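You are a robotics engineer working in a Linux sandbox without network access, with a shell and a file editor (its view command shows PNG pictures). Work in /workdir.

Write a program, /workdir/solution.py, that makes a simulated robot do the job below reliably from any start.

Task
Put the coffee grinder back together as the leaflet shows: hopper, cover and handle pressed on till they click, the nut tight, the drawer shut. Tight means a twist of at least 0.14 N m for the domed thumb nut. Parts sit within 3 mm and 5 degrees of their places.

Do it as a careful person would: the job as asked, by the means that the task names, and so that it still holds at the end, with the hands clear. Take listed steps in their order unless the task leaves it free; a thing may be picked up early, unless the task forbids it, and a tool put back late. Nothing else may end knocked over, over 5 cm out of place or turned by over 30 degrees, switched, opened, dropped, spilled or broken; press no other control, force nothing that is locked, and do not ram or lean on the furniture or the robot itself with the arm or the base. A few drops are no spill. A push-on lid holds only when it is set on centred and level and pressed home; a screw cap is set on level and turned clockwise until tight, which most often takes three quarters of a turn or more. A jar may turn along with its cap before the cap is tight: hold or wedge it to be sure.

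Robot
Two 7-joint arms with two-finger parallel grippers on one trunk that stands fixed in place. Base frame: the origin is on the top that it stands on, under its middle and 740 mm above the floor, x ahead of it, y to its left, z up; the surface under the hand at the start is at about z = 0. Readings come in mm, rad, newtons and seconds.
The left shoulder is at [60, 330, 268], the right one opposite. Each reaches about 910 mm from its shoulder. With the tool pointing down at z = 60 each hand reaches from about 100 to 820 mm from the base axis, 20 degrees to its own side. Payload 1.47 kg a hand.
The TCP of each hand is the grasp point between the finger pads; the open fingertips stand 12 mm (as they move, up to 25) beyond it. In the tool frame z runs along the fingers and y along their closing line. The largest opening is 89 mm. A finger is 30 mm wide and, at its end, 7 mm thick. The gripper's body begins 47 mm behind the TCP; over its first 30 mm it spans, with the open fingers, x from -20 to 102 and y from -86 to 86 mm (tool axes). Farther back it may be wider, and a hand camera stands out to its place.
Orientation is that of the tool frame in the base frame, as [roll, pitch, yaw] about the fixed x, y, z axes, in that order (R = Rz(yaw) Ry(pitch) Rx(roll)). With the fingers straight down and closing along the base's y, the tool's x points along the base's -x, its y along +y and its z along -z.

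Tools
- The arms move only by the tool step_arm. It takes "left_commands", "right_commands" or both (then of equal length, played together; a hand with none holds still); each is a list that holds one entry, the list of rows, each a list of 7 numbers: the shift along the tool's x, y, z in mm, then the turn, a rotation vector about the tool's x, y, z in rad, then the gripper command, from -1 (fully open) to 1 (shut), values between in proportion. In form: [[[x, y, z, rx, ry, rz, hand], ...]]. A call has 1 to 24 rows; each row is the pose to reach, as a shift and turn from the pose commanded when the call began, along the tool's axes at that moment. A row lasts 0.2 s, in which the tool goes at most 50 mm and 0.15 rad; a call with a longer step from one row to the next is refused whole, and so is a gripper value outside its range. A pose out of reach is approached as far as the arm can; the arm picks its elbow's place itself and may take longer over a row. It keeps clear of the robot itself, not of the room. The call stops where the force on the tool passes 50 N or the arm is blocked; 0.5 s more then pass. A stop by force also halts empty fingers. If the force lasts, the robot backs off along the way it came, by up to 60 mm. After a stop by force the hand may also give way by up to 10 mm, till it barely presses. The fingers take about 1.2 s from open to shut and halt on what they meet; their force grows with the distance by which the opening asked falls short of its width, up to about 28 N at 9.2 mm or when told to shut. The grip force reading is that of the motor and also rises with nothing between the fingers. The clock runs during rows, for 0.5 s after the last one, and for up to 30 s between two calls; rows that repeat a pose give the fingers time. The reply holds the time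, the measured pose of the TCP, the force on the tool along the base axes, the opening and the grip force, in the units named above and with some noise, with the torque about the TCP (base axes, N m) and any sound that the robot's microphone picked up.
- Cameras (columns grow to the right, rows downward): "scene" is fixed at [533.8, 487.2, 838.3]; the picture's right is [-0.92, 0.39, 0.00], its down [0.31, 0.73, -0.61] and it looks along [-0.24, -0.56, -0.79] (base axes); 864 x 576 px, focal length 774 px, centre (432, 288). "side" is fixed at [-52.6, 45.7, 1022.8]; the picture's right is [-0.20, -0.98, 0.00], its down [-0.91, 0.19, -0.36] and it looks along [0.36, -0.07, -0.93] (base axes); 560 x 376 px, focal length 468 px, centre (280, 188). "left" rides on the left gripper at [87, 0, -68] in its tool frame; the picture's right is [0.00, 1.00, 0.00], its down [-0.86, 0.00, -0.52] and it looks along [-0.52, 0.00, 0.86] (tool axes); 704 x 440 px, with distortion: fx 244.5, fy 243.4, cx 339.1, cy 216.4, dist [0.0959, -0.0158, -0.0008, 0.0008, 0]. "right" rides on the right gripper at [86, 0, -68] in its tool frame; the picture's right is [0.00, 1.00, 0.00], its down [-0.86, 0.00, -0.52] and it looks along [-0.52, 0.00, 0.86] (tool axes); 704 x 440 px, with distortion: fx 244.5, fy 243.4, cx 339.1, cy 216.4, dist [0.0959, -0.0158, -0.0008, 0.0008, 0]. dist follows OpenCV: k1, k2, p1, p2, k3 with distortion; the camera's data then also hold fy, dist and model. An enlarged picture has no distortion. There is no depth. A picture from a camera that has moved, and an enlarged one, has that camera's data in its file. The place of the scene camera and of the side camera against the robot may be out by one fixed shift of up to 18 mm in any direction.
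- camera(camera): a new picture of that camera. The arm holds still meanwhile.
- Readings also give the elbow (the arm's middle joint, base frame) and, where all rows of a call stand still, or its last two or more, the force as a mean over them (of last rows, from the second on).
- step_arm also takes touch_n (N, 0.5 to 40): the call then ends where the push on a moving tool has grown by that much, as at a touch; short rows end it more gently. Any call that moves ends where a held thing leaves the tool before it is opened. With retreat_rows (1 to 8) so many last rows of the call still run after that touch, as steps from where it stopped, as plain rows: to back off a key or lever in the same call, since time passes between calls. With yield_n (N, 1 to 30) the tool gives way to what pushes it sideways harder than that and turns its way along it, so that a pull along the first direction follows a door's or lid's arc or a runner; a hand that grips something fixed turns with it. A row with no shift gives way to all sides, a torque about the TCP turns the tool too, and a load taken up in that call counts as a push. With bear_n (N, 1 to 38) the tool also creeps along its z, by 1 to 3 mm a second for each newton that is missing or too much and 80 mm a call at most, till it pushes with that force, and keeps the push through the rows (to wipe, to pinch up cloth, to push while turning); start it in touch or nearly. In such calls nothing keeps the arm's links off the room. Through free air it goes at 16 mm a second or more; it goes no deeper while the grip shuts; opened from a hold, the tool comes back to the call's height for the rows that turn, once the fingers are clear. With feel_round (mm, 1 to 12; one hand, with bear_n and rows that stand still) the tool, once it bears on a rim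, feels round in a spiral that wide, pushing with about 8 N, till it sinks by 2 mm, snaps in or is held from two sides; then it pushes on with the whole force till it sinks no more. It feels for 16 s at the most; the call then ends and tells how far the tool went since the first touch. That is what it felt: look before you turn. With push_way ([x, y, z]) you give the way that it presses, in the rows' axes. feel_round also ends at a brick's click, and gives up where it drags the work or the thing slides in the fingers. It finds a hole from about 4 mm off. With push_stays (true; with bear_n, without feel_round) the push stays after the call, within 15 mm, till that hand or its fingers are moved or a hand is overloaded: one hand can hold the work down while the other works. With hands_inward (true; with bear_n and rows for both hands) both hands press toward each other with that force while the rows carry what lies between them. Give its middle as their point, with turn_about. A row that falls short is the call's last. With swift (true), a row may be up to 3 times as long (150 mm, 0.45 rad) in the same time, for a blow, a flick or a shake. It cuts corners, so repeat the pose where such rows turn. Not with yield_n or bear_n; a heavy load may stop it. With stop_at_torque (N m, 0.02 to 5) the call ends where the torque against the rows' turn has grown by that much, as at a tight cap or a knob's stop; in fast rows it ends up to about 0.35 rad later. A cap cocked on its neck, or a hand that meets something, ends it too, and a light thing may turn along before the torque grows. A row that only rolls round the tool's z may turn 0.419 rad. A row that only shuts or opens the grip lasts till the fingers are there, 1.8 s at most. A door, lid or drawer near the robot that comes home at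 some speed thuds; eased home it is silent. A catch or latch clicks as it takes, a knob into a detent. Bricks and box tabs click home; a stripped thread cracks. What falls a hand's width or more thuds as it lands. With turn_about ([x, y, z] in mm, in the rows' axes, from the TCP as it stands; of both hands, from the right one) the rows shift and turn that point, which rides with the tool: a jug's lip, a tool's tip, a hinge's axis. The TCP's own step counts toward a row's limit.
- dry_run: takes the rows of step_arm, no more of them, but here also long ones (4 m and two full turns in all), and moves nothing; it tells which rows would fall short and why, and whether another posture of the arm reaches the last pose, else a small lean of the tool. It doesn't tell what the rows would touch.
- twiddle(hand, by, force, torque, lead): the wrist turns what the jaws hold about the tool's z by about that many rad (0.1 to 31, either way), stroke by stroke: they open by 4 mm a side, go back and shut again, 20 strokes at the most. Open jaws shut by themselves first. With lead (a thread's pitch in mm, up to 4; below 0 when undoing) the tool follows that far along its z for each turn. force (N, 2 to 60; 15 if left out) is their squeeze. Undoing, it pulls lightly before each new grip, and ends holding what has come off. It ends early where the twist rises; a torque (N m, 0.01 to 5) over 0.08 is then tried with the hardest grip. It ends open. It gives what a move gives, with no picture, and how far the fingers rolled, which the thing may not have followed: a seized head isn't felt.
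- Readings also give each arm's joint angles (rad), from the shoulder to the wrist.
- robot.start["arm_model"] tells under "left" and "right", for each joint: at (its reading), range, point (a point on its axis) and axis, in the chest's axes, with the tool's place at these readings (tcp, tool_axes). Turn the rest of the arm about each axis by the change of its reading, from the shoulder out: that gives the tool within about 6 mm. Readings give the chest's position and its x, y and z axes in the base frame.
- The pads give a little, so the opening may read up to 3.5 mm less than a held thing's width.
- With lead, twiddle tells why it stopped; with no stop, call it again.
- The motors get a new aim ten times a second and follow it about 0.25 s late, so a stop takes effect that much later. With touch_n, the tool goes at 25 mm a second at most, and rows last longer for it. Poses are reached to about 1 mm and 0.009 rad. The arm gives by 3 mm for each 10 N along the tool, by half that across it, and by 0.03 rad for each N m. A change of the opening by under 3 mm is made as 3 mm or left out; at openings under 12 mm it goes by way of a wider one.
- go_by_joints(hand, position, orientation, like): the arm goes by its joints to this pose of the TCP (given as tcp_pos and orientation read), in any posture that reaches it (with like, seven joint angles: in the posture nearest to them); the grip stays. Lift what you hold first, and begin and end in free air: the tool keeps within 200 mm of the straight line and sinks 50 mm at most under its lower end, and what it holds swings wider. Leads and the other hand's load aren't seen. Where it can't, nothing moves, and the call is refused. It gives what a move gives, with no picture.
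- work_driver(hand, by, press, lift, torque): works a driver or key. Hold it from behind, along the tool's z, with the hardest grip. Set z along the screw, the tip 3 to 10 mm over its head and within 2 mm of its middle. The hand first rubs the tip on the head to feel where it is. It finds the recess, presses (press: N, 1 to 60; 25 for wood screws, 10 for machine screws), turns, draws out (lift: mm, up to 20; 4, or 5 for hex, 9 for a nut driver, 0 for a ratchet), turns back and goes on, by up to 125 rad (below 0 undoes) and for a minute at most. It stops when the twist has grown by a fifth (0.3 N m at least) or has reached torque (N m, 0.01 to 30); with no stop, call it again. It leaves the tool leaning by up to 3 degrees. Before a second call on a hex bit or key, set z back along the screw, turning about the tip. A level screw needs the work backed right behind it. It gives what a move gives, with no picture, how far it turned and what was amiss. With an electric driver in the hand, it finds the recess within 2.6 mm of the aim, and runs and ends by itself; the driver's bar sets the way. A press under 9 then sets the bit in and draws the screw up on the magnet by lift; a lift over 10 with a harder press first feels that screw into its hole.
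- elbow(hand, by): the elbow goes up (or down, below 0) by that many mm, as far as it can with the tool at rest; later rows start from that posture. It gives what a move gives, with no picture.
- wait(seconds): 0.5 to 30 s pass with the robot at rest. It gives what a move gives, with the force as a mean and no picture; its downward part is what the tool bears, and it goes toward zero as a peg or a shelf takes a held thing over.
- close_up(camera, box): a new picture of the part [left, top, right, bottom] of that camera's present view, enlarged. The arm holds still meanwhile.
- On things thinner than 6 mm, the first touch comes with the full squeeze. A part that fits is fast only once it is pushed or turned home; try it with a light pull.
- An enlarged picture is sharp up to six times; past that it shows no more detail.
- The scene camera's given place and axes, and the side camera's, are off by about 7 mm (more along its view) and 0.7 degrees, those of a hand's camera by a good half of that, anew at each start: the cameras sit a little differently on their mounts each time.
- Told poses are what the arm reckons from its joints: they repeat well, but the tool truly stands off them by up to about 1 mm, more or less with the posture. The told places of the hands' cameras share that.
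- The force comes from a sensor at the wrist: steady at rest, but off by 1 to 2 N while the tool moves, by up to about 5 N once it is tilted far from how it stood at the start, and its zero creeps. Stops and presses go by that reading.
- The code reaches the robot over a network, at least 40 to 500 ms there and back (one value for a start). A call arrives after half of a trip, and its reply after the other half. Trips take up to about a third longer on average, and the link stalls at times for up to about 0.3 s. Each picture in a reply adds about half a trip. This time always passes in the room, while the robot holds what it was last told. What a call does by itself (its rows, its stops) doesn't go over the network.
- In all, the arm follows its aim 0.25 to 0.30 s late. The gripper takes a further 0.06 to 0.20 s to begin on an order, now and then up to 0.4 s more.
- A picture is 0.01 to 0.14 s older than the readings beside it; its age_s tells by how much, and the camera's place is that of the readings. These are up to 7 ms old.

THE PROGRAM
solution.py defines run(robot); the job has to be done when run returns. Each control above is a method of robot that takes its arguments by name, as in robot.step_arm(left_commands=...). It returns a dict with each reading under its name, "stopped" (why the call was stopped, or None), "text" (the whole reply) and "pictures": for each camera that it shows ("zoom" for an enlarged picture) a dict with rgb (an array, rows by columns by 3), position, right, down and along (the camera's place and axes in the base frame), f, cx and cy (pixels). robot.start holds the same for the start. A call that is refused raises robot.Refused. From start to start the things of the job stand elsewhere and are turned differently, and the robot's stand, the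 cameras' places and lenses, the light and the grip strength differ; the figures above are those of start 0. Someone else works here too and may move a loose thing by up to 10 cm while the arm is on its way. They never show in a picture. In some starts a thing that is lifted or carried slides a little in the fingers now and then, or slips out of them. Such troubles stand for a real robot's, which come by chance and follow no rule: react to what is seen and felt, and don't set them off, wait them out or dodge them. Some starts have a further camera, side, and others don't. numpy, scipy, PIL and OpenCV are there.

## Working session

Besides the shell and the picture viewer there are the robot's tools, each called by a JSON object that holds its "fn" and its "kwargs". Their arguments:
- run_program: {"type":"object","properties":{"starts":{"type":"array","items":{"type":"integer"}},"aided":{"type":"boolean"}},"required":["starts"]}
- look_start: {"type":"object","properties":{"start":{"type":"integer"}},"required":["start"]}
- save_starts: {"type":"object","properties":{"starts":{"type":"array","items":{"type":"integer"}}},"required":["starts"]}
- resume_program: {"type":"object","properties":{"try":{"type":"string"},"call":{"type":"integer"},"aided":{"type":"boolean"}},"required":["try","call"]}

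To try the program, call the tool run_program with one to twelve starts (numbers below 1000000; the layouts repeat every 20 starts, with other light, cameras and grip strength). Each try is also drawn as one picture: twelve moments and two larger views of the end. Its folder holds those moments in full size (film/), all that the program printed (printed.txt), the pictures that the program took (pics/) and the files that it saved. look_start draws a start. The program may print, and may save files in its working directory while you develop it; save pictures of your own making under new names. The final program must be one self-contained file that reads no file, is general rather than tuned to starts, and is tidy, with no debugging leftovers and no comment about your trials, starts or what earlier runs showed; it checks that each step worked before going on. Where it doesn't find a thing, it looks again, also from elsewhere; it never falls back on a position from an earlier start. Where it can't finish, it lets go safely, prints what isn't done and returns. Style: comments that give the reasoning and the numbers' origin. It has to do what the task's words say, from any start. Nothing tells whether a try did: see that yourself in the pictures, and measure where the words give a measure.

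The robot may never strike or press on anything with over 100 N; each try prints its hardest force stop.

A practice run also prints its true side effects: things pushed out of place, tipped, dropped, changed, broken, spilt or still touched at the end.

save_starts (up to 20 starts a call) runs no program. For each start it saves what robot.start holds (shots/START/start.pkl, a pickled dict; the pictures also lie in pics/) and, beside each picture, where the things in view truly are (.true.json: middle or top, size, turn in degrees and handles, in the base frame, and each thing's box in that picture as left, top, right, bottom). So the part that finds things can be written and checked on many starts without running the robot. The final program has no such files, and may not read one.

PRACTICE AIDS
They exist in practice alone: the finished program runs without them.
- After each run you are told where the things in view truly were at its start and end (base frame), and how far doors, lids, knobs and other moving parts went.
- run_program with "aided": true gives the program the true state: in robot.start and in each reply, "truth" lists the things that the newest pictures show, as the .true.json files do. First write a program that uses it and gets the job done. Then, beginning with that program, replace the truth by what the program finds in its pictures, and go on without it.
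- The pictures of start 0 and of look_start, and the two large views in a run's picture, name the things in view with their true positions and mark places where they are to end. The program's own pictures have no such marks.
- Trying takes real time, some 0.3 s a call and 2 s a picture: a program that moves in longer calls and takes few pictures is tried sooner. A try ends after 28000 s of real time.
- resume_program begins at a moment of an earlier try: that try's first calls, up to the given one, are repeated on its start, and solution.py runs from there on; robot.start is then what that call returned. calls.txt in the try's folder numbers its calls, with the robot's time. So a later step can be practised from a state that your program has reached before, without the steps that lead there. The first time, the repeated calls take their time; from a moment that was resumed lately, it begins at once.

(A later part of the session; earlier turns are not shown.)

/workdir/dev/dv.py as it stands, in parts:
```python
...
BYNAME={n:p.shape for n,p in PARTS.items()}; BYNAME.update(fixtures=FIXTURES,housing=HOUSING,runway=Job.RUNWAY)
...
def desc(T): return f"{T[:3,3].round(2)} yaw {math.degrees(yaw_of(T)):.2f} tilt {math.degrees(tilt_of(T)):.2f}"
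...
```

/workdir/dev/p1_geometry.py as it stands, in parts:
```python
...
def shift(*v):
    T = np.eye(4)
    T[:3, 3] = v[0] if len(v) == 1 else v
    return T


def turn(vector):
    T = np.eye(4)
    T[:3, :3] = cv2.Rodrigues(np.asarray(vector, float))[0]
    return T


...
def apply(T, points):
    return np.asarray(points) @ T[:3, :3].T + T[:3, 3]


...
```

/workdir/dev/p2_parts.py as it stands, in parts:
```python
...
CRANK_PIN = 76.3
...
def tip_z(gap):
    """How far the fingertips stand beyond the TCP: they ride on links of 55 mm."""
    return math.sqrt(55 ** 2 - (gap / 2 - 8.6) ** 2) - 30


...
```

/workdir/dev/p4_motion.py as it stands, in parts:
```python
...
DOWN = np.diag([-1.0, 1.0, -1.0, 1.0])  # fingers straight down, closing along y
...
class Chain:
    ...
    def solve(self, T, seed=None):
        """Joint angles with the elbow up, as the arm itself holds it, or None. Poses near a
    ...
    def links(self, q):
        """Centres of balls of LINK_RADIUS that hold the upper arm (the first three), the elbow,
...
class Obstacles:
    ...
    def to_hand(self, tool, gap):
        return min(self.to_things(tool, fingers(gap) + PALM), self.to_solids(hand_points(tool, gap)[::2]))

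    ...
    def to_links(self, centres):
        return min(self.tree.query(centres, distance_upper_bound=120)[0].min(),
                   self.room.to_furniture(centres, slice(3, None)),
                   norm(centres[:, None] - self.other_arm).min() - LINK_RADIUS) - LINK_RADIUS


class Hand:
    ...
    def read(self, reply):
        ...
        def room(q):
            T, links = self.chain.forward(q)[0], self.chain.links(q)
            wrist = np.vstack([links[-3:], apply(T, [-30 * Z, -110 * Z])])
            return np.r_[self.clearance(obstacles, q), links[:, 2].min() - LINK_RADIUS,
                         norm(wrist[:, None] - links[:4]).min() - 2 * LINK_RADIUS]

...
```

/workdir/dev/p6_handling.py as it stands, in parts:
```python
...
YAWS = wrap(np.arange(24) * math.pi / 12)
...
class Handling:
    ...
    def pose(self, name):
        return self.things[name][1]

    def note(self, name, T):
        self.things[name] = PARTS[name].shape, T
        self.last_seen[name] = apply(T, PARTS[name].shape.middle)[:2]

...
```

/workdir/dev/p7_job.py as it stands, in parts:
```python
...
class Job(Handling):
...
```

```bash
cd /workdir/dev; cat p3_vision.py p4b_search.py; cat dv.py; ls /workdir/runs/037_start0 | head -30; tail -60 /workdir/runs/037_start0/printed.txt
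```

```text
# ============================================================================
# Pictures, and fitting a shape's edges to them
# ============================================================================

def frame_of(picture):
    u, _, v = np.linalg.svd(np.column_stack([picture[k] for k in ("right", "down", "along")]))
    T = shift(picture["position"])
    T[:3, :3] = u @ v
    return T


class Mount:
    """Where the hand camera sits in the tool frame: as told, and as it truly does."""

    def __init__(self, told):
        self.told, self.true = told, told


def clearness(gx, gy, nx, ny):
    """How clearly (0 to 1) colour gradients show an edge with this normal, and their size along it.
    A gradient of 0.025 a pixel, about that of the bench's wood grain, counts half."""
    across = norm(gx * nx + gy * ny)
    return np.maximum(across - 1.5 * norm(gy * nx - gx * ny), 0) / (across + 0.025), across


class View:
    """An enlarged picture of the hand camera (these have no distortion), aimed at a point."""

    def __init__(self, picture, mount, gap, aim):
        self.rgb, self.mount = picture["rgb"], mount
        self.focal = np.array([picture["f"], picture.get("fy", picture["f"])])
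        self.centre = np.array([picture["cx"], picture["cy"]]) - 0.5
        self.size = np.array(self.rgb.shape[1::-1])
        self.tool = frame_of(picture) @ inv(mount.told)
        self.fingers = [Box(*zip(b.lo - 2, b.hi + 2)) for b in fingers(gap) + PALM[:1]]
        self.slopes = {}
        self.scale = self.pixels_per_mm(aim)

    @property
    def camera(self):
        return self.tool @ self.mount.true

    def project(self, P, camera=None):
        P = apply(inv(self.camera if camera is None else camera), P)
        return P[..., :2] / np.maximum(P[..., 2:], 1) * self.focal + self.centre

    def shows(self, P, others=()):
        """Which points are in the picture and not behind the fingers or other (shape, pose)s."""
        u = self.project(P)
        seen = np.all((u > 2) & (u < self.size - 3), 1)
        eye = self.camera[:3, 3]
        for solid, T in [(box, self.tool) for box in self.fingers] + list(others):
            seen[seen] = ~solid.hides(apply(inv(T), P[seen]), apply(inv(T), eye))
        return seen

    def pixels_per_mm(self, point):
        C = self.camera
        return self.focal[0] / max((point - C[:3, 3]) @ C[:3, 2], 20)

    def slope(self, level):
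        """Colour gradients, halved in size level times. Logarithms make them independent of the
        light; colour counts double against brightness, so that shadows count for less."""
        if level not in self.slopes:
            image = np.log(self.rgb.astype(np.float32) + 20)
            grey = image.mean(2, keepdims=True)
            image = grey + 2 * (image - grey)
            for _ in range(level):
                image = cv2.pyrDown(image)
            image = cv2.GaussianBlur(image, (0, 0), 0.8 if level else 1.1)
            self.slopes[level] = [cv2.Sobel(image, -1, *d, scale=1 / 8) for d in ((1, 0), (0, 1))]
        return self.slopes[level]

    def edge_strength(self, u, normal, offsets, level):
        """How clearly (0 to 1) an edge runs across each normal, at each offset along it."""
        at = ((u[:, None] + normal[:, None] * offsets[:, None]) / 2 ** level).astype(np.float32)
        gx, gy = (cv2.remap(g, at, None, cv2.INTER_LINEAR) for g in self.slope(level))
        return clearness(gx, gy, normal[:, 0, None, None], normal[:, 1, None, None])


class Contour:
    """A shape's visible edge points in some views, with the edges that the pictures show
    within reach (mm) on either side of them."""

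    SAMPLES = 41

    def __init__(self, shape, T, views, reach, others):
        self.reach = reach
        self.offsets = np.linspace(-reach, reach, self.SAMPLES)
        self.pivot = apply(T, shape.middle)
        tables = []
        for i, view in enumerate(views):
            C = view.camera
            P, tangent = shape.edges(apply(inv(T), C[:3, 3]))
            P, tangent = apply(T, P), tangent @ T[:3, :3].T
            seen = view.shows(P, others)
            P, tangent = P[seen], tangent[seen]
            if len(P) < 5:
                continue
            u = view.project(P)
            along = view.project(P + 0.1 * tangent) - u
            normal = along[:, ::-1] * [1, -1] / norm(along)[:, None]
            scale = view.pixels_per_mm(self.pivot)
            # How far (mm) each point moves along its normal as it moves along the base's axes,
            # as the part turns about its middle, and as the camera shifts and turns on its mount.
            way = np.column_stack([((view.project(P + 0.1 * a) - u) * normal).sum(1)
                                   for a in (X, Y, Z)]) / (0.1 * scale)
            moves = np.hstack([way, np.cross(P - self.pivot, way),
                               -way @ C[:3, :3], -np.cross(P - C[:3, 3], way) @ C[:3, :3]])
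            level = int(np.clip(math.log2(scale * max(reach / 16, 0.22)) + 0.5, 0, 3))
            # The arm stands off its reading by up to 1 mm, so each of several views may shift a little.
            slack = np.zeros((len(P), 2 * len(views)))
            slack[:, 2 * i:2 * i + 2] = normal * 0.5 * (len(views) > 1)
            # Neighbouring points share their errors: a view counts like 30 independent ones.
            tables.append((moves, slack, np.full(len(P), 30 / len(P)),
                           *view.edge_strength(u, normal, self.offsets * scale, level)))
        self.count = sum(len(t[0]) for t in tables)
        if self.count:
            self.moves, self.slack, self.share, self.strength, self.slope = map(np.concatenate, zip(*tables))

    def peaks(self):
        """The offset and clearness of each sample that is the crest of an edge."""
        a, b, c = self.slope[:, :-2], self.slope[:, 1:-1], self.slope[:, 2:]
        crest = (b > a) & (b >= c)
        between_samples = np.where(crest, (a - c) / np.minimum(2 * (a - 2 * b + c), -1e-9), 0)
        step = self.offsets[1] - self.offsets[0]
        return self.offsets[1:-1] + between_samples * step, self.strength[:, 1:-1] * crest

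    def sweep(self, freedom, rng):
        """The best of many random moves, drawn ever closer round the best so far. The columns of
        freedom are the likely moves, one standard deviation each."""
        pick = slice(None, None, self.count // 350 + 1)
        step = self.offsets[1] - self.offsets[0]
        moves = (self.moves[pick] @ freedom / step).astype(np.float32)
        table = self.strength[pick] - self.strength[pick].mean(1, keepdims=True)
        table[:, [0, -1]] = 0
        rows = np.arange(len(table)) * self.SAMPLES
        best = np.zeros((1, freedom.shape[1]))
        for spread, blur in ((1.0, 2.0), (0.45, 1.3), (0.2, 0.8), (0.08, 0.5)):
            smooth = cv2.GaussianBlur(table, (13, 1), blur).ravel()
            tries = best[rng.integers(len(best), size=2500)]
            tries = np.vstack([best, tries + spread * rng.standard_normal(tries.shape)])
            at = np.clip(tries.astype(np.float32) @ moves.T + self.SAMPLES / 2, 0, self.SAMPLES - 1)
            merit = smooth[at.astype(int) + rows].mean(1) - 0.002 * (tries ** 2).sum(1)
            best = tries[np.argsort(-merit)[:25]]
        return freedom @ best[0]

    def settle(self, freedom):
        """Least squares on the nearest crests, with an ever narrower reach. Gives the move and its
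        support: the mean clearness of the edges on the contour, less that of those beside it."""
        offsets, clear = self.peaks()
        A = np.hstack([self.moves @ freedom, self.slack])
        x = np.zeros(A.shape[1])

        def near(width, beside=0.0):
            return clear * np.exp(-0.5 * (((offsets - (A @ x)[:, None]) / self.reach - beside) / width) ** 2)

        for width in (0.3, 0.25, 0.2, 0.15, 0.12, 0.1, 0.1):
            weight = near(width)
            total = weight.sum(1)
            aim = (weight * offsets).sum(1) / (total + 1e-9)
            w = self.share * total / (total + 0.15)
            x = np.linalg.solve(A.T @ (A * w[:, None]) + 0.1 * np.eye(len(x)), A.T @ (w * aim))
        on, *off = (near(0.11, beside).max(1).mean() for beside in (0, -0.6, -0.4, 0.4, 0.6))
        return freedom @ x[:freedom.shape[1]], on - np.mean(off)


def freedom_of(shifts=(), turns=(), mount=(0, 0)):
    """Columns of likely moves: shifts and turns of the part (base frame), and of the camera."""
    columns = [np.r_[v, np.zeros(9)] for v in shifts] + [np.r_[0, 0, 0, v, np.zeros(6)] for v in turns]
    columns += [np.eye(12)[6 + i] * mount[i // 3] for i in range(6) if mount[i // 3]]
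    return np.array(columns).T


class Match:
    """A fitted pose. Its support is about 0 for a chance fit. Its evidence also grows with the length
    of edge that is explained, which tells a part from itself turned over."""

    def __init__(self, pose, support=0.0, count=0):
        self.pose, self.support, self.evidence = pose, support, count * (support - 0.1)


def fit(shape, T, views, freedom, reach, others=(), finest=3.0):
    """Moves the pose T (and the camera's mount, if it is free) till the shape's edges lie on
    those of the pictures, looking for them first within reach and at last within finest mm."""
    rng = np.random.default_rng(0)
    first = reach
    while True:
        contour = Contour(shape, T, views, reach, others)
        if contour.count < 20:
            return Match(T)
        if reach > finest:
            move = contour.sweep(freedom * reach / first, rng)
        else:
            move, support = contour.settle(freedom)
        T = shift(move[:3]) @ about(contour.pivot, move[3:6]) @ T
        views[0].mount.true = views[0].mount.true @ shift(move[6:9]) @ turn(move[9:])
        if reach <= finest:
            return Match(T, support, contour.count)
        reach = max(reach / 2.2, finest)

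# ============================================================================
# Searching the bench for a part
# ============================================================================

class Survey:
    """Wide views of a patch of the bench, prepared for trying a shape at every place in it."""

    GRID, TILE, POINTS, BINS = 4.0, 20, 64, 8
    outlines = {}

    def __init__(self, views, low, high):
        self.views = views
        xs, ys = (np.arange(a, b, self.GRID) for a, b in zip(low, high))
        self.xy = np.stack(np.meshgrid(xs, ys, indexing="ij"), -1).reshape(-1, 2)
        cells = np.stack(np.meshgrid(np.arange(len(xs)), np.arange(len(ys)), indexing="ij"), -1) // self.TILE
        tile = (cells @ [1000, 1]).ravel()
        self.tiles = [np.flatnonzero(tile == t) for t in np.unique(tile)]
        self.maps = [self.edge_maps(view) for view in views]

    def edge_maps(self, view):
        """For each direction, how much clearer than round about an edge runs within 2.5 mm."""
        level = int(np.clip(math.log2(view.scale / 1.1), 0, 3))
        gx, gy = view.slope(level)
        scale = view.scale / 2 ** level
        size = 2 * round(2.2 * scale) + 1
        maps = []
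        for angle in np.arange(self.BINS) * math.pi / self.BINS:
            clear = clearness(gx, gy, math.cos(angle), math.sin(angle))[0]
            clear = cv2.dilate(clear, cv2.getStructuringElement(cv2.MORPH_ELLIPSE, (size, size)))
            clear = cv2.GaussianBlur(clear, (0, 0), scale) - cv2.blur(clear, (round(25 * scale),) * 2)
            clear[[0, -1]] = clear[:, [0, -1]] = 0
            maps.append(clear)
        return np.array(maps), level

    def outline(self, shape, way):
        """Some of the shape's edge points as seen from a direction; kept for each 10 degrees."""
        key = shape, tuple(np.round(6 * way / norm(way)))
        if key not in self.outlines:
            P, tangent = shape.edges(shape.middle + 330 * np.array(key[1]) / norm(key[1]))
            pick = np.linspace(0, len(P) - 1, self.POINTS).astype(int)
            self.outlines[key] = P[pick] - shape.middle, tangent[pick]
        return self.outlines[key]

    def scores(self, shape, R, middles, seen):
        """The match for the shape turned by R with its middle at each place; seen tells for each
        view which places it shows."""
        total = np.zeros(len(middles))
        for view, (maps, level), shown in zip(self.views, self.maps, seen):
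            if not shown.any():
                continue
            back, eye = inv(view.camera), view.camera[:3, 3]
            height, width = maps.shape[1:]
            lens = np.eye(3)
            lens[:2] = np.column_stack([np.diag(view.focal), view.centre + 0.5]) / 2 ** level
            for tile in self.tiles:
                tile = tile[shown[tile]]
                if not len(tile):
                    continue
                centre = middles[tile].mean(0)
                P, tangent = self.outline(shape, (eye - centre) @ R)
                P, tangent = P @ (lens @ back[:3, :3] @ R).T, tangent @ (lens @ back[:3, :3] @ R).T
                A = apply(back, middles[tile]) @ lens.T
                at = A.mean(0) + P
                along = tangent[:, :2] * at[:, 2:] - at[:, :2] * tangent[:, 2:]
                bins = np.round(np.arctan2(along[:, 0], -along[:, 1]) / math.pi * self.BINS).astype(np.int32)
                u, v, w = (a[:, None] + p for a, p in zip(A.T.astype(np.float32), P.T.astype(np.float32)))
                u, v = np.clip(u / w, 0, width - 1).astype(np.int32), np.clip(v / w, 0, height - 1).astype(np.int32)
                total[tile] += maps.ravel().take((bins % self.BINS * height + v) * width + u).mean(1)
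        # Where few views see a place, a good match may be luck.
        return total / (seen.sum(0) + 1.0)

    def candidates(self, shape, stances, others, count):
        """The best few poses that lie apart. A stance is an orientation, and the height of the
        shape's lowest point at each place (NaN where it can't stand like that)."""
        places = np.column_stack([self.xy, np.full(len(self.xy), BOARD_TOP + min(shape.middle[2], 25))])
        seen = np.array([view.shows(places, others) for view in self.views])
        for other, T in others:
            seen &= other.distance(apply(inv(T), places)) > 3
        found = []
        for R, lowest in stances:
            possible = ~np.isnan(lowest)
            rise = -((shape.cloud - shape.middle) @ R[2]).min()
            middles = np.column_stack([self.xy, np.nan_to_num(lowest) + rise])
            scores = self.scores(shape, R, middles, seen & possible)
            for _ in range(count):
                best = scores.argmax()
                T = shift(middles[best])
                T[:3, :3] = R
                found.append((scores[best], T @ shift(-shape.middle)))
                scores[norm(self.xy - self.xy[best]) < 20] = 0
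        kept = []
        for score, T in sorted(found, key=lambda f: -f[0]):
            if all(norm(apply(T, shape.middle) - apply(K, shape.middle)) > 14
                   or norm(rotvec(inv(K) @ T)) > 0.6 for _, K in kept):
                kept.append((score, T))
                if len(kept) == count:
                    break
        return kept

    def stances(self, room, part, thorough):
        """The ways in which a part may stand: on the ground, on the fixtures or astride the board's
        edge; if thorough, also tipped over or propped up by anything."""
        shape, beyond = part.shape, self.xy - room.bench[:2, 3]
        beyond = np.column_stack([beyond - room.BOARD.hi[:2], room.BOARD.lo[:2] - beyond])
        at_edge = (beyond.max(1) > -12) & (beyond.max(1) < 0.6 * shape.radius)
        ground = room.ground(self.xy)
        fixtures = cKDTree(apply(room.bench, FIXTURES.cloud)[:, :2]).query(self.xy)[0] < 0.5 * shape.radius + 3
        for down in part.rests if thorough else part.rests[:1]:
            turns = 1 if part.round and abs(down[2]) > 0.99 else int(np.clip(shape.radius, 16, 44))
            for yaw in np.arange(turns) * 2 * math.pi / turns:
                R = (turn(yaw * Z) @ turn(swing(down, -Z)))[:3, :3]
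                yield R, ground
                if shape.radius < 50:
                    yield R, np.where(fixtures, ground + 7.5, np.nan)
                if down[2] > -0.99:
                    continue
                for side, way in enumerate((X, Y, -X, -Y)):
                    for tilt in (0.2, 0.35) if part.round else (0.17,):
                        yield (turn(tilt * np.cross(Z, way))[:3, :3] @ R,
                               np.where(at_edge & (beyond.argmax(1) == side), ground.min(), np.nan))
                if thorough:
                    for tilt in 0.35 * circle(8) if part.round else (0.7 * X, -0.7 * X, 0.22 * Y, -0.22 * Y):
                        yield R @ turn(tilt)[:3, :3], ground
"""dev helpers"""
import pickle,sys,time,glob,json,os
for _f in sorted(glob.glob('/workdir/dev/p[1-7]*.py')): exec(open(_f).read())
np.set_printoptions(suppress=True,precision=2,linewidth=200)
BYNAME={n:p.shape for n,p in PARTS.items()}; BYNAME.update(fixtures=FIXTURES,housing=HOUSING,runway=Job.RUNWAY)
def draw(view,items,w=600,gamma=0.75,rad=7):
    im=np.ascontiguousarray(view.rgb[:,:,::-1]); im=(255*(im/255.)**gamma).astype(np.uint8)
    k=w/im.shape[1]; im=cv2.resize(im,None,fx=k,fy=k,interpolation=cv2.INTER_AREA if k<1 else cv2.INTER_CUBIC)
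    for n,(shape,T) in enumerate(items):
        P,_=shape.edges(apply(inv(T),view.camera[:3,3])); P=apply(T,P); P=P[view.shows(P,items[:n]+items[n+1:])]
        for u in (view.project(P)+0.5)*k-0.5: cv2.circle(im,(int(u[0]*8),int(u[1]*8)),rad,[(0,255,0),(255,0,255),(255,255,0)][n%3],-1,cv2.LINE_AA,3)
    return im
def tile(ims,cols,out='/workdir/v/a.png'):
    h=max(i.shape[0] for i in ims); w=max(i.shape[1] for i in ims)
    ims=[cv2.copyMakeBorder(i,0,h-i.shape[0],0,w-i.shape[1],0) for i in ims]
    while len(ims)%cols: ims.append(np.zeros_like(ims[0]))
    cv2.imwrite(out,np.vstack([np.hstack(ims[i:i+cols]) for i in range(0,len(ims),cols)]))
def desc(T): return f"{T[:3,3].round(2)} yaw {math.degrees(yaw_of(T)):.2f} tilt {math.degrees(tilt_of(T)):.2f}"
def unpack(d,m):
    v=View.__new__(View); v.rgb=d['rgb'] if 'rgb' in d else cv2.imdecode(d['jpg'],1); v.mount=m; v.focal=d['focal']; v.centre=d['centre']; v.size=np.array(v.rgb.shape[1::-1]); v.tool=d['tool']; v.slopes={}; v.scale=d.get('scale',1.5)
    v.fingers=[Box(*zip(b.lo-2,b.hi+2)) for b in fingers(min(d['gap'],89))+PALM[:1]]; return v
def show(path):
    f=glob.glob('/workdir/runs/'+path+'*.pkl')[0]
    d=pickle.load(open(f,'rb')); m=Mount(d['views'][0]['told']); m.true=d['views'][0]['true']
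    d['views']=[unpack(v,m) for v in d['views']]
    o=d['others']; d['others']=[(BYNAME[n],T) for n,T in (o.items() if isinstance(o,dict) else o)]
    return d
calls.txt
ck_9.pkl
film
film.png
pics
printed.txt
show_0762_001_nut.jpg
show_0762_001_nut.pkl
show_0770_002_spindle.jpg
show_0770_002_spindle.pkl
show_0777_003_nut.jpg
show_0777_003_nut.pkl
show_0786_004_nut.jpg
show_0786_004_nut.pkl
show_0791_005_nut.jpg
show_0791_005_nut.pkl
show_0806_006_nut.jpg
show_0806_006_nut.pkl
show_0812_007_crank.jpg
show_0812_007_crank.pkl
show_0890_008_nut.jpg
show_0890_008_nut.pkl
show_0897_009_handle.jpg
show_0897_009_handle.pkl
show_0903_010_crank.jpg
show_0903_010_crank.pkl
show_0909_011_handle.jpg
show_0909_011_handle.pkl
show_0921_012_handle.jpg
show_0921_012_handle.pkl
[843 1483s] twiddle 15.708 6 [421.8, -54.8, 231.1] [-0.8, 0.8, -1.0] [-0.11, -0.1, 0.03] 32.8 -2.726 R [-0.7, -0.3, 0.0] 
[844 1483s]   peek housing [421.0, -55.0, 58.0] y-90.0 t0 | hopper [421.0, -55.0, 127.0] y173.0 t0 | cover [421.0, -55.0, 160.0] y-54.0 t0 | spindle [422.0, -55.0, 139.0] y-100.0 t0 | crank [421.0, -92.0, 203.0] y-91.0 t0 | nut [422.0, -55.0, 214.0] y-16.0 t0 | handle [507.0, 165.0, 27.0] y-77.0 t0
[846 1521s] STOP twiddle it turns too hard, or the strokes slip, at about 0.19 N m
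[846 1521s] twiddle 3.194 4 [422.2, -57.6, 230.4] [-0.9, 0.6, -1.2] [-0.09, -0.14, 0.03] 32.8 -0.295 R [-0.2, 0.0, 0.2] 
[847 1521s]   peek housing [421.0, -55.0, 58.0] y-90.0 t0 | hopper [421.0, -55.0, 127.0] y172.0 t0 | cover [421.0, -55.0, 160.0] y-54.0 t0 | spindle [422.0, -55.0, 139.0] y-103.0 t1 | crank [423.0, -93.0, 202.0] y-89.0 t1 | nut [422.0, -56.0, 214.0] y88.0 t1 | handle [507.0, 165.0, 27.0] y-77.0 t0
[852 1538s] STOP twiddle the twist at the wrist rose to the torque asked for
[852 1538s] twiddle 0.192 2 [420.7, -56.9, 230.1] [-0.8, 0.6, -1.3] [-0.1, -0.12, 0.02] 32.8 -0.796 R [-0.5, 0.0, 0.1] 
[853 1538s]   peek housing [421.0, -55.0, 58.0] y-90.0 t0 | hopper [421.0, -55.0, 127.0] y172.0 t0 | cover [421.0, -55.0, 160.0] y-54.0 t0 | spindle [421.0, -55.0, 139.0] y-105.0 t1 | crank [421.0, -93.0, 202.0] y-90.0 t1 | nut [421.0, -56.0, 214.0] y70.0 t1 | handle [507.0, 165.0, 27.0] y-77.0 t0
[857 1543s] back 0.06 [-0.03, -0.1, -0.05] [0.5, -1.0, 0.3]
[858 1543s]   peek housing [421.0, -55.0, 58.0] y-90.0 t0 | hopper [421.0, -55.0, 127.0] y172.0 t0 | cover [421.0, -55.0, 160.0] y-54.0 t0 | spindle [421.0, -55.0, 140.0] y-100.0 t1 | crank [423.0, -93.0, 202.0] y-88.0 t1 | nut [421.0, -56.0, 214.0] y74.0 t1 | handle [507.0, 165.0, 27.0] y-77.0 t0
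[860 1545s] back 0.12 [-0.06, -0.07, -0.06] [0.4, -0.5, 0.9]
[861 1545s]   peek housing [421.0, -55.0, 58.0] y-90.0 t0 | hopper [421.0, -55.0, 127.0] y172.0 t0 | cover [421.0, -55.0, 160.0] y-54.0 t0 | spindle [421.0, -55.0, 140.0] y-98.0 t1 | crank [422.0, -93.0, 202.0] y-87.0 t1 | nut [421.0, -56.0, 214.0] y77.0 t1 | handle [507.0, 165.0, 27.0] y-77.0 t0
[863 1547s] back 0.18 [-0.03, -0.05, -0.09] [0.9, -1.2, 0.2]
[864 1547s]   peek housing [421.0, -55.0, 58.0] y-90.0 t0 | hopper [421.0, -55.0, 127.0] y172.0 t0 | cover [421.0, -55.0, 160.0] y-54.0 t0 | spindle [421.0, -55.0, 140.0] y-97.0 t1 | crank [423.0, -93.0, 202.0] y-88.0 t1 | nut [421.0, -56.0, 214.0] y80.0 t1 | handle [507.0, 165.0, 27.0] y-77.0 t0
[866 1550s] back 0.24 [0.0, -0.04, -0.08] [0.8, -0.7, 0.4]
[867 1550s]   peek housing [421.0, -55.0, 58.0] y-90.0 t0 | hopper [421.0, -55.0, 127.0] y172.0 t0 | cover [421.0, -55.0, 160.0] y-54.0 t0 | spindle [421.0, -55.0, 139.0] y-97.0 t1 | crank [423.0, -93.0, 202.0] y-87.0 t1 | nut [421.0, -56.0, 214.0] y83.0 t1 | handle [507.0, 165.0, 27.0] y-77.0 t0
[869 1552s] back 0.3 [-0.01, -0.02, -0.1] [1.0, -1.4, -0.1]
[870 1552s]   peek housing [421.0, -55.0, 58.0] y-90.0 t0 | hopper [421.0, -55.0, 127.0] y172.0 t0 | cover [421.0, -55.0, 160.0] y-54.0 t0 | spindle [422.0, -55.0, 139.0] y-96.0 t1 | crank [423.0, -93.0, 202.0] y-88.0 t1 | nut [421.0, -56.0, 214.0] y86.0 t1 | handle [507.0, 165.0, 27.0] y-77.0 t0
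[876 1560s]  random route right 6
[883 1571s]   peek housing [421.0, -55.0, 58.0] y-90.0 t0 | hopper [421.0, -55.0, 127.0] y172.0 t0 | cover [421.0, -55.0, 160.0] y-54.0 t0 | spindle [421.0, -55.0, 139.0] y-101.0 t1 | crank [422.0, -93.0, 202.0] y-88.0 t1 | nut [421.0, -56.0, 214.0] y85.0 t1 | handle [507.0, 165.0, 27.0] y-77.0 t0
[890 1584s]  fit look_closely nut 0.46 e94 [421.  -57.5 213.1] y-2.1 t0.7 moved [ 1.1 -0.9 -4.6] 1.2deg TRUE [421.0, -56.0, 214.0] y85.0 t1
[891 1585s] CHECKPOINT 9 real 858 cpu 14
[891 1585s] ===== handle
[897 1595s]  fit look_closely handle 0.65 e173 [506.9 163.6  26.4] y0.0 t0.1 moved [-0.4 -0.7  0.4] 2.0deg TRUE [507.0, 165.0, 27.0] y-77.0 t0
[897 1595s]  fit levelled handle 0.63 e165 [507.  163.7  27.2] y0.0 t0.0 moved [0.1 0.1 0. ] 0.0deg TRUE [507.0, 165.0, 27.0] y-77.0 t0
[903 1604s]  fit look_closely crank 0.32 e166 [422.1 -93.8 201.5] y-88.6 t0.8 moved [ 2.1 -0.3 -0.7] 1.6deg TRUE [422.0, -93.0, 202.0] y-88.0 t1
[903 1604s] pick handle lean 0.00 cost 0.6 gap 45 w 29 [ 0.    0.   37.68]
[909 1614s]  fit pick handle 0.73 e78 [507.4 163.7  27.2] y0.0 t0.0 moved [ 0.4 -0.   0. ] 0.0deg TRUE [507.0, 165.0, 27.0] y-77.0 t0
[921 1628s]  fit seen_in_hand handle 0.58 e43 [507.7 163.2  27.6] y0.1 t1.1 moved [ 0.2 -1.3  0.1] 1.1deg TRUE [507.0, 165.0, 27.0] y-77.0 t1
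[922 1630s]  gap 28.7
[925 1634s]  fit seen_in_hand handle 0.67 e52 [ 422.5 -131.9  250.7] y-74.9 t1.2 moved [ 0.4  0.2 -0.9] 0.3deg TRUE [424.0, -131.0, 251.0] y-152.0 t1
[925 1634s]  load [0. 0. 0.] y-0.0 t0.0 28.7 TRUE [424.0, -131.0, 251.0] y-152.0 t1
[930 1640s]   force [ 423.2 -132.7  255. ] [-0.9  0.9 -1.1]
[931 1646s]  fed handle [ 0.1 -0.1  2.9]
[940 1659s]  fit look_closely handle 0.54 e149 [ 422.9 -133.8  215.4] y-74.9 t0.4 moved [-0.2 -0.6 -0.9] 0.3deg TRUE [423.0, -133.0, 216.0] y-152.0 t1
[945 1671s] HEARD pop, pop
[945 1671s] STOP go_by_joints stopped (left hand): the force on the tool passed its limit at 72 N (the readings are from after the stop); the commanded pose is now the measured one
Trying again: stopped (left hand): the force on the tool passed its limit at 72 N (the readings are from after the stop); the commanded pose is now the measured one
[948 1674s]   peek housing [421.0, -55.0, 58.0] y-90.0 t0 | hopper [421.0, -56.0, 128.0] y172.0 t0 | cover [421.0, -56.0, 161.0] y-54.0 t0 | spindle [422.0, -56.0, 140.0] y-103.0 t1 | crank [423.0, -94.0, 203.0] y-89.0 t1 | nut [422.0, -57.0, 215.0] y85.0 t1 | handle [423.0, -132.0, 217.0] y-151.0 t1
[954 1684s]  fit look_closely handle 0.52 e148 [ 423.2 -133.7  216.6] y-74.9 t0.4 moved [0.3 0.1 1.2] 0.2deg TRUE [423.0, -132.0, 217.0] y-151.0 t1
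[959 1696s] STOP go_by_joints stopped (left hand): the force on the tool passed its limit at 61 N (the readings are from after the stop); the commanded pose is now the measured one
Trying again: stopped (left hand): the force on the tool passed its limit at 61 N (the readings are from after the stop); the commanded pose is now the measured one
[962 1699s]   peek housing [421.0, -56.0, 58.0] y-90.0 t0 | hopper [421.0, -56.0, 128.0] y172.0 t0 | cover [421.0, -56.0, 161.0] y-55.0 t0 | spindle [422.0, -56.0, 140.0] y-103.0 t1 | crank [423.0, -94.0, 203.0] y-89.0 t1 | nut [422.0, -57.0, 215.0] y84.0 t1 | handle [423.0, -133.0, 217.0] y-156.0 t1
[968 1709s]  fit look_closely handle 0.51 e145 [ 422.7 -134.2  216.4] y-74.9 t0.4 moved [-0.5 -0.5 -0.2] 0.1deg TRUE [423.0, -133.0, 217.0] y-156.0 t1
[973 1720s] STOP go_by_joints stopped (left hand): the force on the tool passed its limit at 60 N (the readings are from after the stop); the commanded pose is now the measured one
Trying again: stopped (left hand): the force on the tool passed its limit at 60 N (the readings are from after the stop); the commanded pose is now the measured one
[976 1724s]   peek housing [421.0, -56.0, 58.0] y-90.0 t0 | hopper [421.0, -56.0, 128.0] y172.0 t0 | cover [421.0, -56.0, 161.0] y-55.0 t0 | spindle [422.0, -56.0, 140.0] y-104.0 t1 | crank [422.0, -94.0, 203.0] y-89.0 t1 | nut [422.0, -57.0, 215.0] y84.0 t1 | handle [423.0, -133.0, 217.0] y-157.0 t1
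[982 1734s]  fit look_closely handle 0.52 e146 [ 422.4 -134.4  216.6] y-74.9 t0.4 moved [-0.3 -0.2  0.2] 0.1deg TRUE [423.0, -133.0, 217.0] y-157.0 t1
[987 1745s] STOP go_by_joints stopped (left hand): the force on the tool passed its limit at 60 N (the readings are from after the stop); the commanded pose is now the measured one
Trying again: stopped (left hand): the force on the tool passed its limit at 60 N (the readings are from after the stop); the commanded pose is now the measured one
[990 1748s]   peek housing [421.0, -56.0, 58.0] y-90.0 t0 | hopper [421.0, -56.0, 128.0] y172.0 t0 | cover [421.0, -56.0, 161.0] y-55.0 t0 | spindle [421.0, -56.0, 140.0] y-104.0 t1 | crank [422.0, -94.0, 203.0] y-90.0 t1 | nut [422.0, -57.0, 215.0] y84.0 t1 | handle [422.0, -133.0, 217.0] y-160.0 t1
[996 1758s]  fit look_closely handle 0.51 e142 [ 421.5 -134.   216.7] y-74.9 t0.2 moved [-0.9  0.4  0.1] 0.3deg TRUE [422.0, -133.0, 217.0] y-160.0 t1
[1001 1770s] STOP go_by_joints stopped (left hand): the force on the tool passed its limit at 70 N (the readings are from after the stop); the commanded pose is now the measured one
Trying again: stopped (left hand): the force on the tool passed its limit at 70 N (the readings are from after the stop); the commanded pose is now the measured one
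[1004 1773s]   peek housing [421.0, -56.0, 58.0] y-90.0 t0 | hopper [421.0, -56.0, 128.0] y171.0 t0 | cover [422.0, -56.0, 161.0] y-55.0 t0 | spindle [422.0, -56.0, 140.0] y-106.0 t1 | crank [421.0, -94.0, 203.0] y-92.0 t1 | nut [422.0, -57.0, 215.0] y82.0 t1 | handle [420.0, -133.0, 217.0] y-164.0 t1
[1010 1783s]  fit look_closely handle 0.50 e141 [ 419.8 -134.5  216.5] y-74.9 t0.4 moved [-1.7 -0.5 -0.1] 0.3deg TRUE [420.0, -133.0, 217.0] y-164.0 t1
[1016 1795s] STOP go_by_joints stopped (left hand): the force on the tool passed its limit at 71 N (the readings are from after the stop); the commanded pose is now the measured one
Trying again: stopped (left hand): the force on the tool passed its limit at 71 N (the readings are from after the stop); the commanded pose is now the measured one
[1019 1798s]   peek housing [421.0, -56.0, 58.0] y-90.0 t0 | hopper [421.0, -56.0, 128.0] y171.0 t0 | cover [422.0, -57.0, 161.0] y-55.0 t0 | spindle [422.0, -57.0, 140.0] y-106.0 t1 | crank [422.0, -95.0, 203.0] y-92.0 t1 | nut [423.0, -58.0, 215.0] y81.0 t1 | handle [420.0, -134.0, 217.0] y-170.0 t1
[1019 1798s] NOT DONE handle
```

```bash
cd /workdir/dev; cat > t_pinch.py <<'EOF'
exec(open('dv.py').read())
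d=pickle.load(open('/workdir/runs/037_start0/ck_9.pkl','rb'))
class R: start=d['start']; Refused=Exception
job=Job(R); job.things.update({n:(BYNAME[s],T) for n,(s,T) in d['things'].items()}); job.room.bench=d['bench']
job.helper.T=Job.PARK@turn(math.pi*Z); job.helper.q=job.helper.chain.solve(job.helper.T)
pin=job.pose('crank')@shift(CRANK_PIN,0,9); job.note('handle',shift(pin[:3,3]))
for n,(s,T) in job.things.items(): print(n,desc(T))
print(job.hand.chain.range)
for hand in (job.hand,job.helper):
  obstacles=hand.obstacles()
  middle = shift(apply(job.pose("handle"), (34.3 - 7) / 2 * Z))
  print(hand.side)
  for yaw in YAWS:
    for side in (1,-1):
        T=middle @ turn(yaw * Z) @ DOWN @ turn(side * math.pi / 2 * X) @ shift(0, 0, 13 - tip_z(42))
        q=hand.chain.solve(T)
        if side==1 or q is not None: print(f'{math.degrees(yaw):.0f}',side,'z',T[:3,2],'x',T[:3,0],q if q is None else (q.round(2),round(obstacles.to_hand(T,62),1),round(obstacles.to_links(hand.chain.links(q)),1)), round(obstacles.to_hand(T,62),1))
EOF
python3 t_pinch.py
```

```text
housing [421.07 -55.69  10.  ] yaw -0.07 tilt 0.00
fixtures [421.07 -55.69  10.  ] yaw 0.00 tilt 0.00
handle [ 419.94 -132.7   199.2 ] yaw 0.00 tilt 0.00
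drawer [367.85 -55.7   21.16] yaw -0.67 tilt 1.63
ring [420.18 -56.27  83.31] yaw 14.97 tilt 0.11
spindle [420.98 -55.83  62.83] yaw -121.96 tilt 0.50
hopper [420.65 -55.78 104.91] yaw 45.13 tilt 0.36
cover [420.8  -56.19 141.75] yaw 29.95 tilt 0.54
collar [420.12 -55.91 178.57] yaw 38.38 tilt 0.45
washer [420.65 -57.12 186.77] yaw 7.18 tilt 1.86
crank [420.04 -56.4  190.2 ] yaw -90.07 tilt 0.00
nut [420.98 -57.37 203.6 ] yaw -2.08 tilt 0.68
[[-3.05  3.05]
 [-2.02  2.06]
 [-3.05  3.05]
 [-0.05  3.16]
 [-3.05  3.05]
 [-1.66  3.11]
 [-3.05  3.05]]
left
0 1 z [ 0. -1. -0.] x [-1.  0.  0.] (array([0.42, 0.31, 0.15, 2.28, 2.05, 1.25, 2.03]), np.float64(-21.5), np.float64(39.6)) -21.5
15 1 z [ 0.26 -0.97 -0.  ] x [-0.97 -0.26  0.  ] None -20.2
30 1 z [ 0.5  -0.87 -0.  ] x [-0.87 -0.5   0.  ] None -6.9
45 1 z [ 0.71 -0.71 -0.  ] x [-0.71 -0.71  0.  ] None -0.5
60 1 z [ 0.87 -0.5  -0.  ] x [-0.5  -0.87  0.  ] None 7.9
75 1 z [ 0.97 -0.26 -0.  ] x [-0.26 -0.97  0.  ] None 8.3
90 1 z [ 1. -0. -0.] x [-0. -1.  0.] (array([ 1.2 ,  0.44,  0.15,  2.09, -1.8 ,  1.49,  0.96]), np.float64(8.3), np.float64(15.6)) 8.3
105 1 z [ 0.97  0.26 -0.  ] x [ 0.26 -0.97  0.  ] (array([ 1.25,  0.61,  0.15,  1.83, -1.58,  1.67,  0.86]), np.float64(8.3), np.float64(5.4)) 8.3
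120 1 z [ 0.87  0.5  -0.  ] x [ 0.5  -0.87  0.  ] (array([ 1.27,  0.81,  0.15,  1.49, -1.43,  1.88,  0.76]), np.float64(8.3), np.float64(-7.2)) 8.3
120 -1 z [-0.87 -0.5  -0.  ] x [ 0.5  -0.87  0.  ] (array([ 0.4 ,  1.08,  0.15,  1.02,  1.15,  2.  , -0.58]), np.float64(7.0), np.float64(-39.1)) 7.0
135 1 z [ 0.71  0.71 -0.  ] x [ 0.71 -0.71  0.  ] (array([ 1.28,  1.07,  0.15,  1.04, -1.36,  2.11,  0.63]), np.float64(8.3), np.float64(-10.0)) 8.3
135 -1 z [-0.71 -0.71 -0.  ] x [ 0.71 -0.71  0.  ] (array([ 0.34,  0.82,  0.15,  1.48,  1.26,  1.75, -0.73]), np.float64(-0.8), np.float64(-5.6)) -0.8
150 1 z [ 0.5   0.87 -0.  ] x [ 0.87 -0.5   0.  ] None 8.3
150 -1 z [-0.5  -0.87 -0.  ] x [ 0.87 -0.5   0.  ] (array([ 0.33,  0.62,  0.15,  1.81,  1.46,  1.55, -0.85]), np.float64(-6.4), np.float64(38.0)) -6.4
165 1 z [ 0.26  0.97 -0.  ] x [ 0.97 -0.26  0.  ] None 8.3
165 -1 z [-0.26 -0.97 -0.  ] x [ 0.97 -0.26  0.  ] (array([ 0.35,  0.45,  0.15,  2.08,  1.72,  1.39, -0.97]), np.float64(-20.4), np.float64(42.7)) -20.4
-180 1 z [-0.  1. -0.] x [1. 0. 0.] None 8.3
-180 -1 z [ 0. -1. -0.] x [1. 0. 0.] (array([ 0.42,  0.31,  0.15,  2.28,  2.05,  1.25, -1.11]), np.float64(-21.5), np.float64(39.6)) -21.5
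-165 1 z [-0.26  0.97 -0.  ] x [0.97 0.26 0.  ] None 8.3
-150 1 z [-0.5   0.87 -0.  ] x [0.87 0.5  0.  ] None 8.4
-135 1 z [-0.71  0.71 -0.  ] x [0.71 0.71 0.  ] None 8.3
-120 1 z [-0.87  0.5  -0.  ] x [0.5  0.87 0.  ] None 8.3
-105 1 z [-0.97  0.26 -0.  ] x [0.26 0.97 0.  ] None 8.3
-90 1 z [-1. -0. -0.] x [-0.  1.  0.] None 8.3
-90 -1 z [ 1.  0. -0.] x [-0.  1.  0.] (array([ 1.2 ,  0.44,  0.15,  2.09, -1.8 ,  1.49, -2.18]), np.float64(8.3), np.float64(15.6)) 8.3
-75 1 z [-0.97 -0.26 -0.  ] x [-0.26  0.97  0.  ] None 8.3
-75 -1 z [ 0.97  0.26 -0.  ] x [-0.26  0.97  0.  ] (array([ 1.25,  0.61,  0.15,  1.83, -1.58,  1.67, -2.28]), np.float64(8.3), np.float64(5.5)) 8.3
-60 1 z [-0.87 -0.5  -0.  ] x [-0.5   0.87  0.  ] (array([0.4 , 1.08, 0.15, 1.02, 1.15, 2.  , 2.56]), np.float64(6.5), np.float64(-39.1)) 6.5
-60 -1 z [ 0.87  0.5  -0.  ] x [-0.5   0.87  0.  ] (array([ 1.27,  0.81,  0.15,  1.49, -1.43,  1.88, -2.38]), np.float64(8.3), np.float64(-7.2)) 8.3
-45 1 z [-0.71 -0.71 -0.  ] x [-0.71  0.71  0.  ] (array([0.34, 0.82, 0.15, 1.48, 1.26, 1.75, 2.41]), np.float64(-0.8), np.float64(-5.6)) -0.8
-45 -1 z [ 0.71  0.71 -0.  ] x [-0.71  0.71  0.  ] (array([ 1.28,  1.07,  0.15,  1.04, -1.36,  2.11, -2.51]), np.float64(8.3), np.float64(-10.0)) 8.3
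-30 1 z [-0.5  -0.87 -0.  ] x [-0.87  0.5   0.  ] (array([0.33, 0.62, 0.15, 1.82, 1.46, 1.55, 2.29]), np.float64(-6.4), np.float64(38.1)) -6.4
-15 1 z [-0.26 -0.97 -0.  ] x [-0.97  0.26  0.  ] (array([0.35, 0.45, 0.15, 2.08, 1.72, 1.39, 2.17]), np.float64(-20.4), np.float64(42.6)) -20.4
right
0 1 z [ 0. -1. -0.] x [-1.  0.  0.] (array([ 0.85,  0.79,  0.15,  1.49, -0.87,  2.3 , -2.11]), np.float64(-21.5), np.float64(-10.6)) -21.5
0 -1 z [ 0.  1. -0.] x [-1.  0.  0.] (array([-0.33,  0.18,  0.15,  2.49,  1.4 ,  1.63,  2.05]), np.float64(8.3), np.float64(-22.3)) 8.3
15 1 z [ 0.26 -0.97 -0.  ] x [-0.97 -0.26  0.  ] (array([ 0.92,  0.63,  0.15,  1.76, -0.98,  2.13, -2.12]), np.float64(-20.2), np.float64(-0.3)) -20.2
15 -1 z [-0.26  0.97 -0.  ] x [-0.97 -0.26  0.  ] (array([-0.3 ,  0.34,  0.15,  2.25,  1.19,  1.75,  2.11]), np.float64(8.3), np.float64(-23.7)) 8.3
30 1 z [ 0.5  -0.87 -0.  ] x [-0.87 -0.5   0.  ] (array([ 0.98,  0.47,  0.15,  2.03, -1.11,  1.96, -2.1 ]), np.float64(-6.9), np.float64(28.1)) -6.9
30 -1 z [-0.5   0.87 -0.  ] x [-0.87 -0.5   0.  ] (array([-0.23,  0.5 ,  0.15,  2.  ,  1.02,  1.88,  2.16]), np.float64(8.3), np.float64(-22.2)) 8.3
45 1 z [ 0.71 -0.71 -0.  ] x [-0.71 -0.71  0.  ] (array([ 1.02,  0.31,  0.15,  2.28, -1.26,  1.8 , -2.08]), np.float64(-0.5), np.float64(58.7)) -0.5
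45 -1 z [-0.71  0.71 -0.  ] x [-0.71 -0.71  0.  ] (array([-0.15,  0.65,  0.15,  1.74,  0.87,  2.04,  2.19]), np.float64(8.3), np.float64(-12.1)) 8.3
60 1 z [ 0.87 -0.5  -0.  ] x [-0.5  -0.87  0.  ] (array([ 1.04,  0.15,  0.15,  2.52, -1.46,  1.65, -2.04]), np.float64(7.9), np.float64(48.7)) 7.9
60 -1 z [-0.87  0.5  -0.  ] x [-0.5  -0.87  0.  ] (array([-0.05,  0.81,  0.15,  1.46,  0.75,  2.22,  2.21]), np.float64(8.3), np.float64(-39.0)) 8.3
75 1 z [ 0.97 -0.26 -0.  ] x [-0.26 -0.97  0.  ] (array([ 1.01, -0.03,  0.15,  2.75, -1.71,  1.5 , -1.99]), np.float64(8.3), np.float64(41.1)) 8.3
75 -1 z [-0.97  0.26 -0.  ] x [-0.26 -0.97  0.  ] (array([0.06, 0.98, 0.15, 1.16, 0.64, 2.42, 2.21]), np.float64(8.3), np.float64(-60.2)) 8.3
90 1 z [ 1. -0. -0.] x [-0. -1.  0.] (array([ 0.88, -0.22,  0.15,  2.94, -2.06,  1.33, -1.92]), np.float64(8.3), np.float64(-5.5)) 8.3
90 -1 z [-1.  0. -0.] x [-0. -1.  0.] (array([0.18, 1.17, 0.15, 0.81, 0.53, 2.65, 2.19]), np.float64(8.3), np.float64(-67.3)) 8.3
105 1 z [ 0.97  0.26 -0.  ] x [ 0.26 -0.97  0.  ] None 8.3
120 1 z [ 0.87  0.5  -0.  ] x [ 0.5  -0.87  0.  ] None 8.3
135 1 z [ 0.71  0.71 -0.  ] x [ 0.71 -0.71  0.  ] None 8.3
150 1 z [ 0.5   0.87 -0.  ] x [ 0.87 -0.5   0.  ] (array([-0.21, -0.19,  0.15,  2.91,  2.01,  1.41, -1.19]), np.float64(8.3), np.float64(12.1)) 8.3
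150 -1 z [-0.5  -0.87 -0.  ] x [ 0.87 -0.5   0.  ] (array([ 0.7 ,  1.14,  0.15,  0.84, -0.68,  2.69,  1.09]), np.float64(-6.4), np.float64(-6.8)) -6.4
165 1 z [ 0.26  0.97 -0.  ] x [ 0.97 -0.26  0.  ] (array([-0.31,  0.  ,  0.15,  2.71,  1.66,  1.53, -1.14]), np.float64(8.3), np.float64(-13.6)) 8.3
165 -1 z [-0.26 -0.97 -0.  ] x [ 0.97 -0.26  0.  ] (array([ 0.78,  0.95,  0.15,  1.19, -0.77,  2.48,  1.05]), np.float64(-20.4), np.float64(-16.5)) -20.4
-180 1 z [-0.  1. -0.] x [1. 0. 0.] (array([-0.33,  0.18,  0.15,  2.49,  1.4 ,  1.63, -1.09]), np.float64(8.3), np.float64(-22.3)) 8.3
-180 -1 z [ 0. -1. -0.] x [1. 0. 0.] (array([ 0.85,  0.79,  0.15,  1.49, -0.87,  2.3 ,  1.03]), np.float64(-21.5), np.float64(-10.6)) -21.5
-165 1 z [-0.26  0.97 -0.  ] x [0.97 0.26 0.  ] (array([-0.3 ,  0.34,  0.15,  2.25,  1.19,  1.75, -1.04]), np.float64(8.3), np.float64(-23.6)) 8.3
-165 -1 z [ 0.26 -0.97 -0.  ] x [0.97 0.26 0.  ] (array([ 0.92,  0.63,  0.15,  1.76, -0.98,  2.13,  1.03]), np.float64(-20.2), np.float64(-0.4)) -20.2
-150 1 z [-0.5   0.87 -0.  ] x [0.87 0.5  0.  ] (array([-0.23,  0.5 ,  0.15,  2.  ,  1.02,  1.88, -0.99]), np.float64(8.4), np.float64(-22.2)) 8.4
-150 -1 z [ 0.5  -0.87 -0.  ] x [0.87 0.5  0.  ] (array([ 0.98,  0.47,  0.15,  2.03, -1.11,  1.96,  1.04]), np.float64(-6.9), np.float64(28.0)) -6.9
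-135 1 z [-0.71  0.71 -0.  ] x [0.71 0.71 0.  ] (array([-0.15,  0.65,  0.15,  1.74,  0.87,  2.04, -0.95]), np.float64(8.3), np.float64(-12.0)) 8.3
-135 -1 z [ 0.71 -0.71 -0.  ] x [0.71 0.71 0.  ] (array([ 1.02,  0.31,  0.15,  2.28, -1.26,  1.8 ,  1.07]), np.float64(-0.5), np.float64(58.7)) -0.5
-120 1 z [-0.87  0.5  -0.  ] x [0.5  0.87 0.  ] (array([-0.05,  0.81,  0.15,  1.46,  0.75,  2.22, -0.93]), np.float64(8.3), np.float64(-39.0)) 8.3
-120 -1 z [ 0.87 -0.5  -0.  ] x [0.5  0.87 0.  ] (array([ 1.04,  0.15,  0.15,  2.52, -1.46,  1.65,  1.1 ]), np.float64(6.7), np.float64(48.7)) 6.7
-105 1 z [-0.97  0.26 -0.  ] x [0.26 0.97 0.  ] (array([ 0.06,  0.98,  0.15,  1.16,  0.64,  2.42, -0.93]), np.float64(8.3), np.float64(-60.2)) 8.3
-105 -1 z [ 0.97 -0.26 -0.  ] x [0.26 0.97 0.  ] (array([ 1.01, -0.03,  0.15,  2.75, -1.71,  1.5 ,  1.15]), np.float64(8.3), np.float64(41.1)) 8.3
-90 1 z [-1. -0. -0.] x [-0.  1.  0.] (array([ 0.18,  1.17,  0.15,  0.81,  0.53,  2.65, -0.95]), np.float64(8.3), np.float64(-67.4)) 8.3
-90 -1 z [ 1.  0. -0.] x [-0.  1.  0.] (array([ 0.88, -0.22,  0.15,  2.94, -2.06,  1.33,  1.22]), np.float64(8.3), np.float64(-5.4)) 8.3
-75 1 z [-0.97 -0.26 -0.  ] x [-0.26  0.97  0.  ] None 8.3
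-60 1 z [-0.87 -0.5  -0.  ] x [-0.5   0.87  0.  ] None 6.5
-45 1 z [-0.71 -0.71 -0.  ] x [-0.71  0.71  0.  ] None -0.8
-30 1 z [-0.5  -0.87 -0.  ] x [-0.87  0.5   0.  ] (array([ 0.7 ,  1.14,  0.15,  0.84, -0.68,  2.69, -2.05]), np.float64(-6.4), np.float64(-6.8)) -6.4
-30 -1 z [ 0.5   0.87 -0.  ] x [-0.87  0.5   0.  ] (array([-0.2 , -0.19,  0.15,  2.91,  2.01,  1.41,  1.96]), np.float64(8.3), np.float64(12.1)) 8.3
-15 1 z [-0.26 -0.97 -0.  ] x [-0.97  0.26  0.  ] (array([ 0.78,  0.95,  0.15,  1.19, -0.77,  2.48, -2.09]), np.float64(-20.4), np.float64(-16.5)) -20.4
-15 -1 z [ 0.26  0.97 -0.  ] x [-0.97  0.26  0.  ] (array([-0.31,  0.  ,  0.15,  2.71,  1.66,  1.53,  2.  ]), np.float64(8.3), np.float64(-13.6)) 8.3
```

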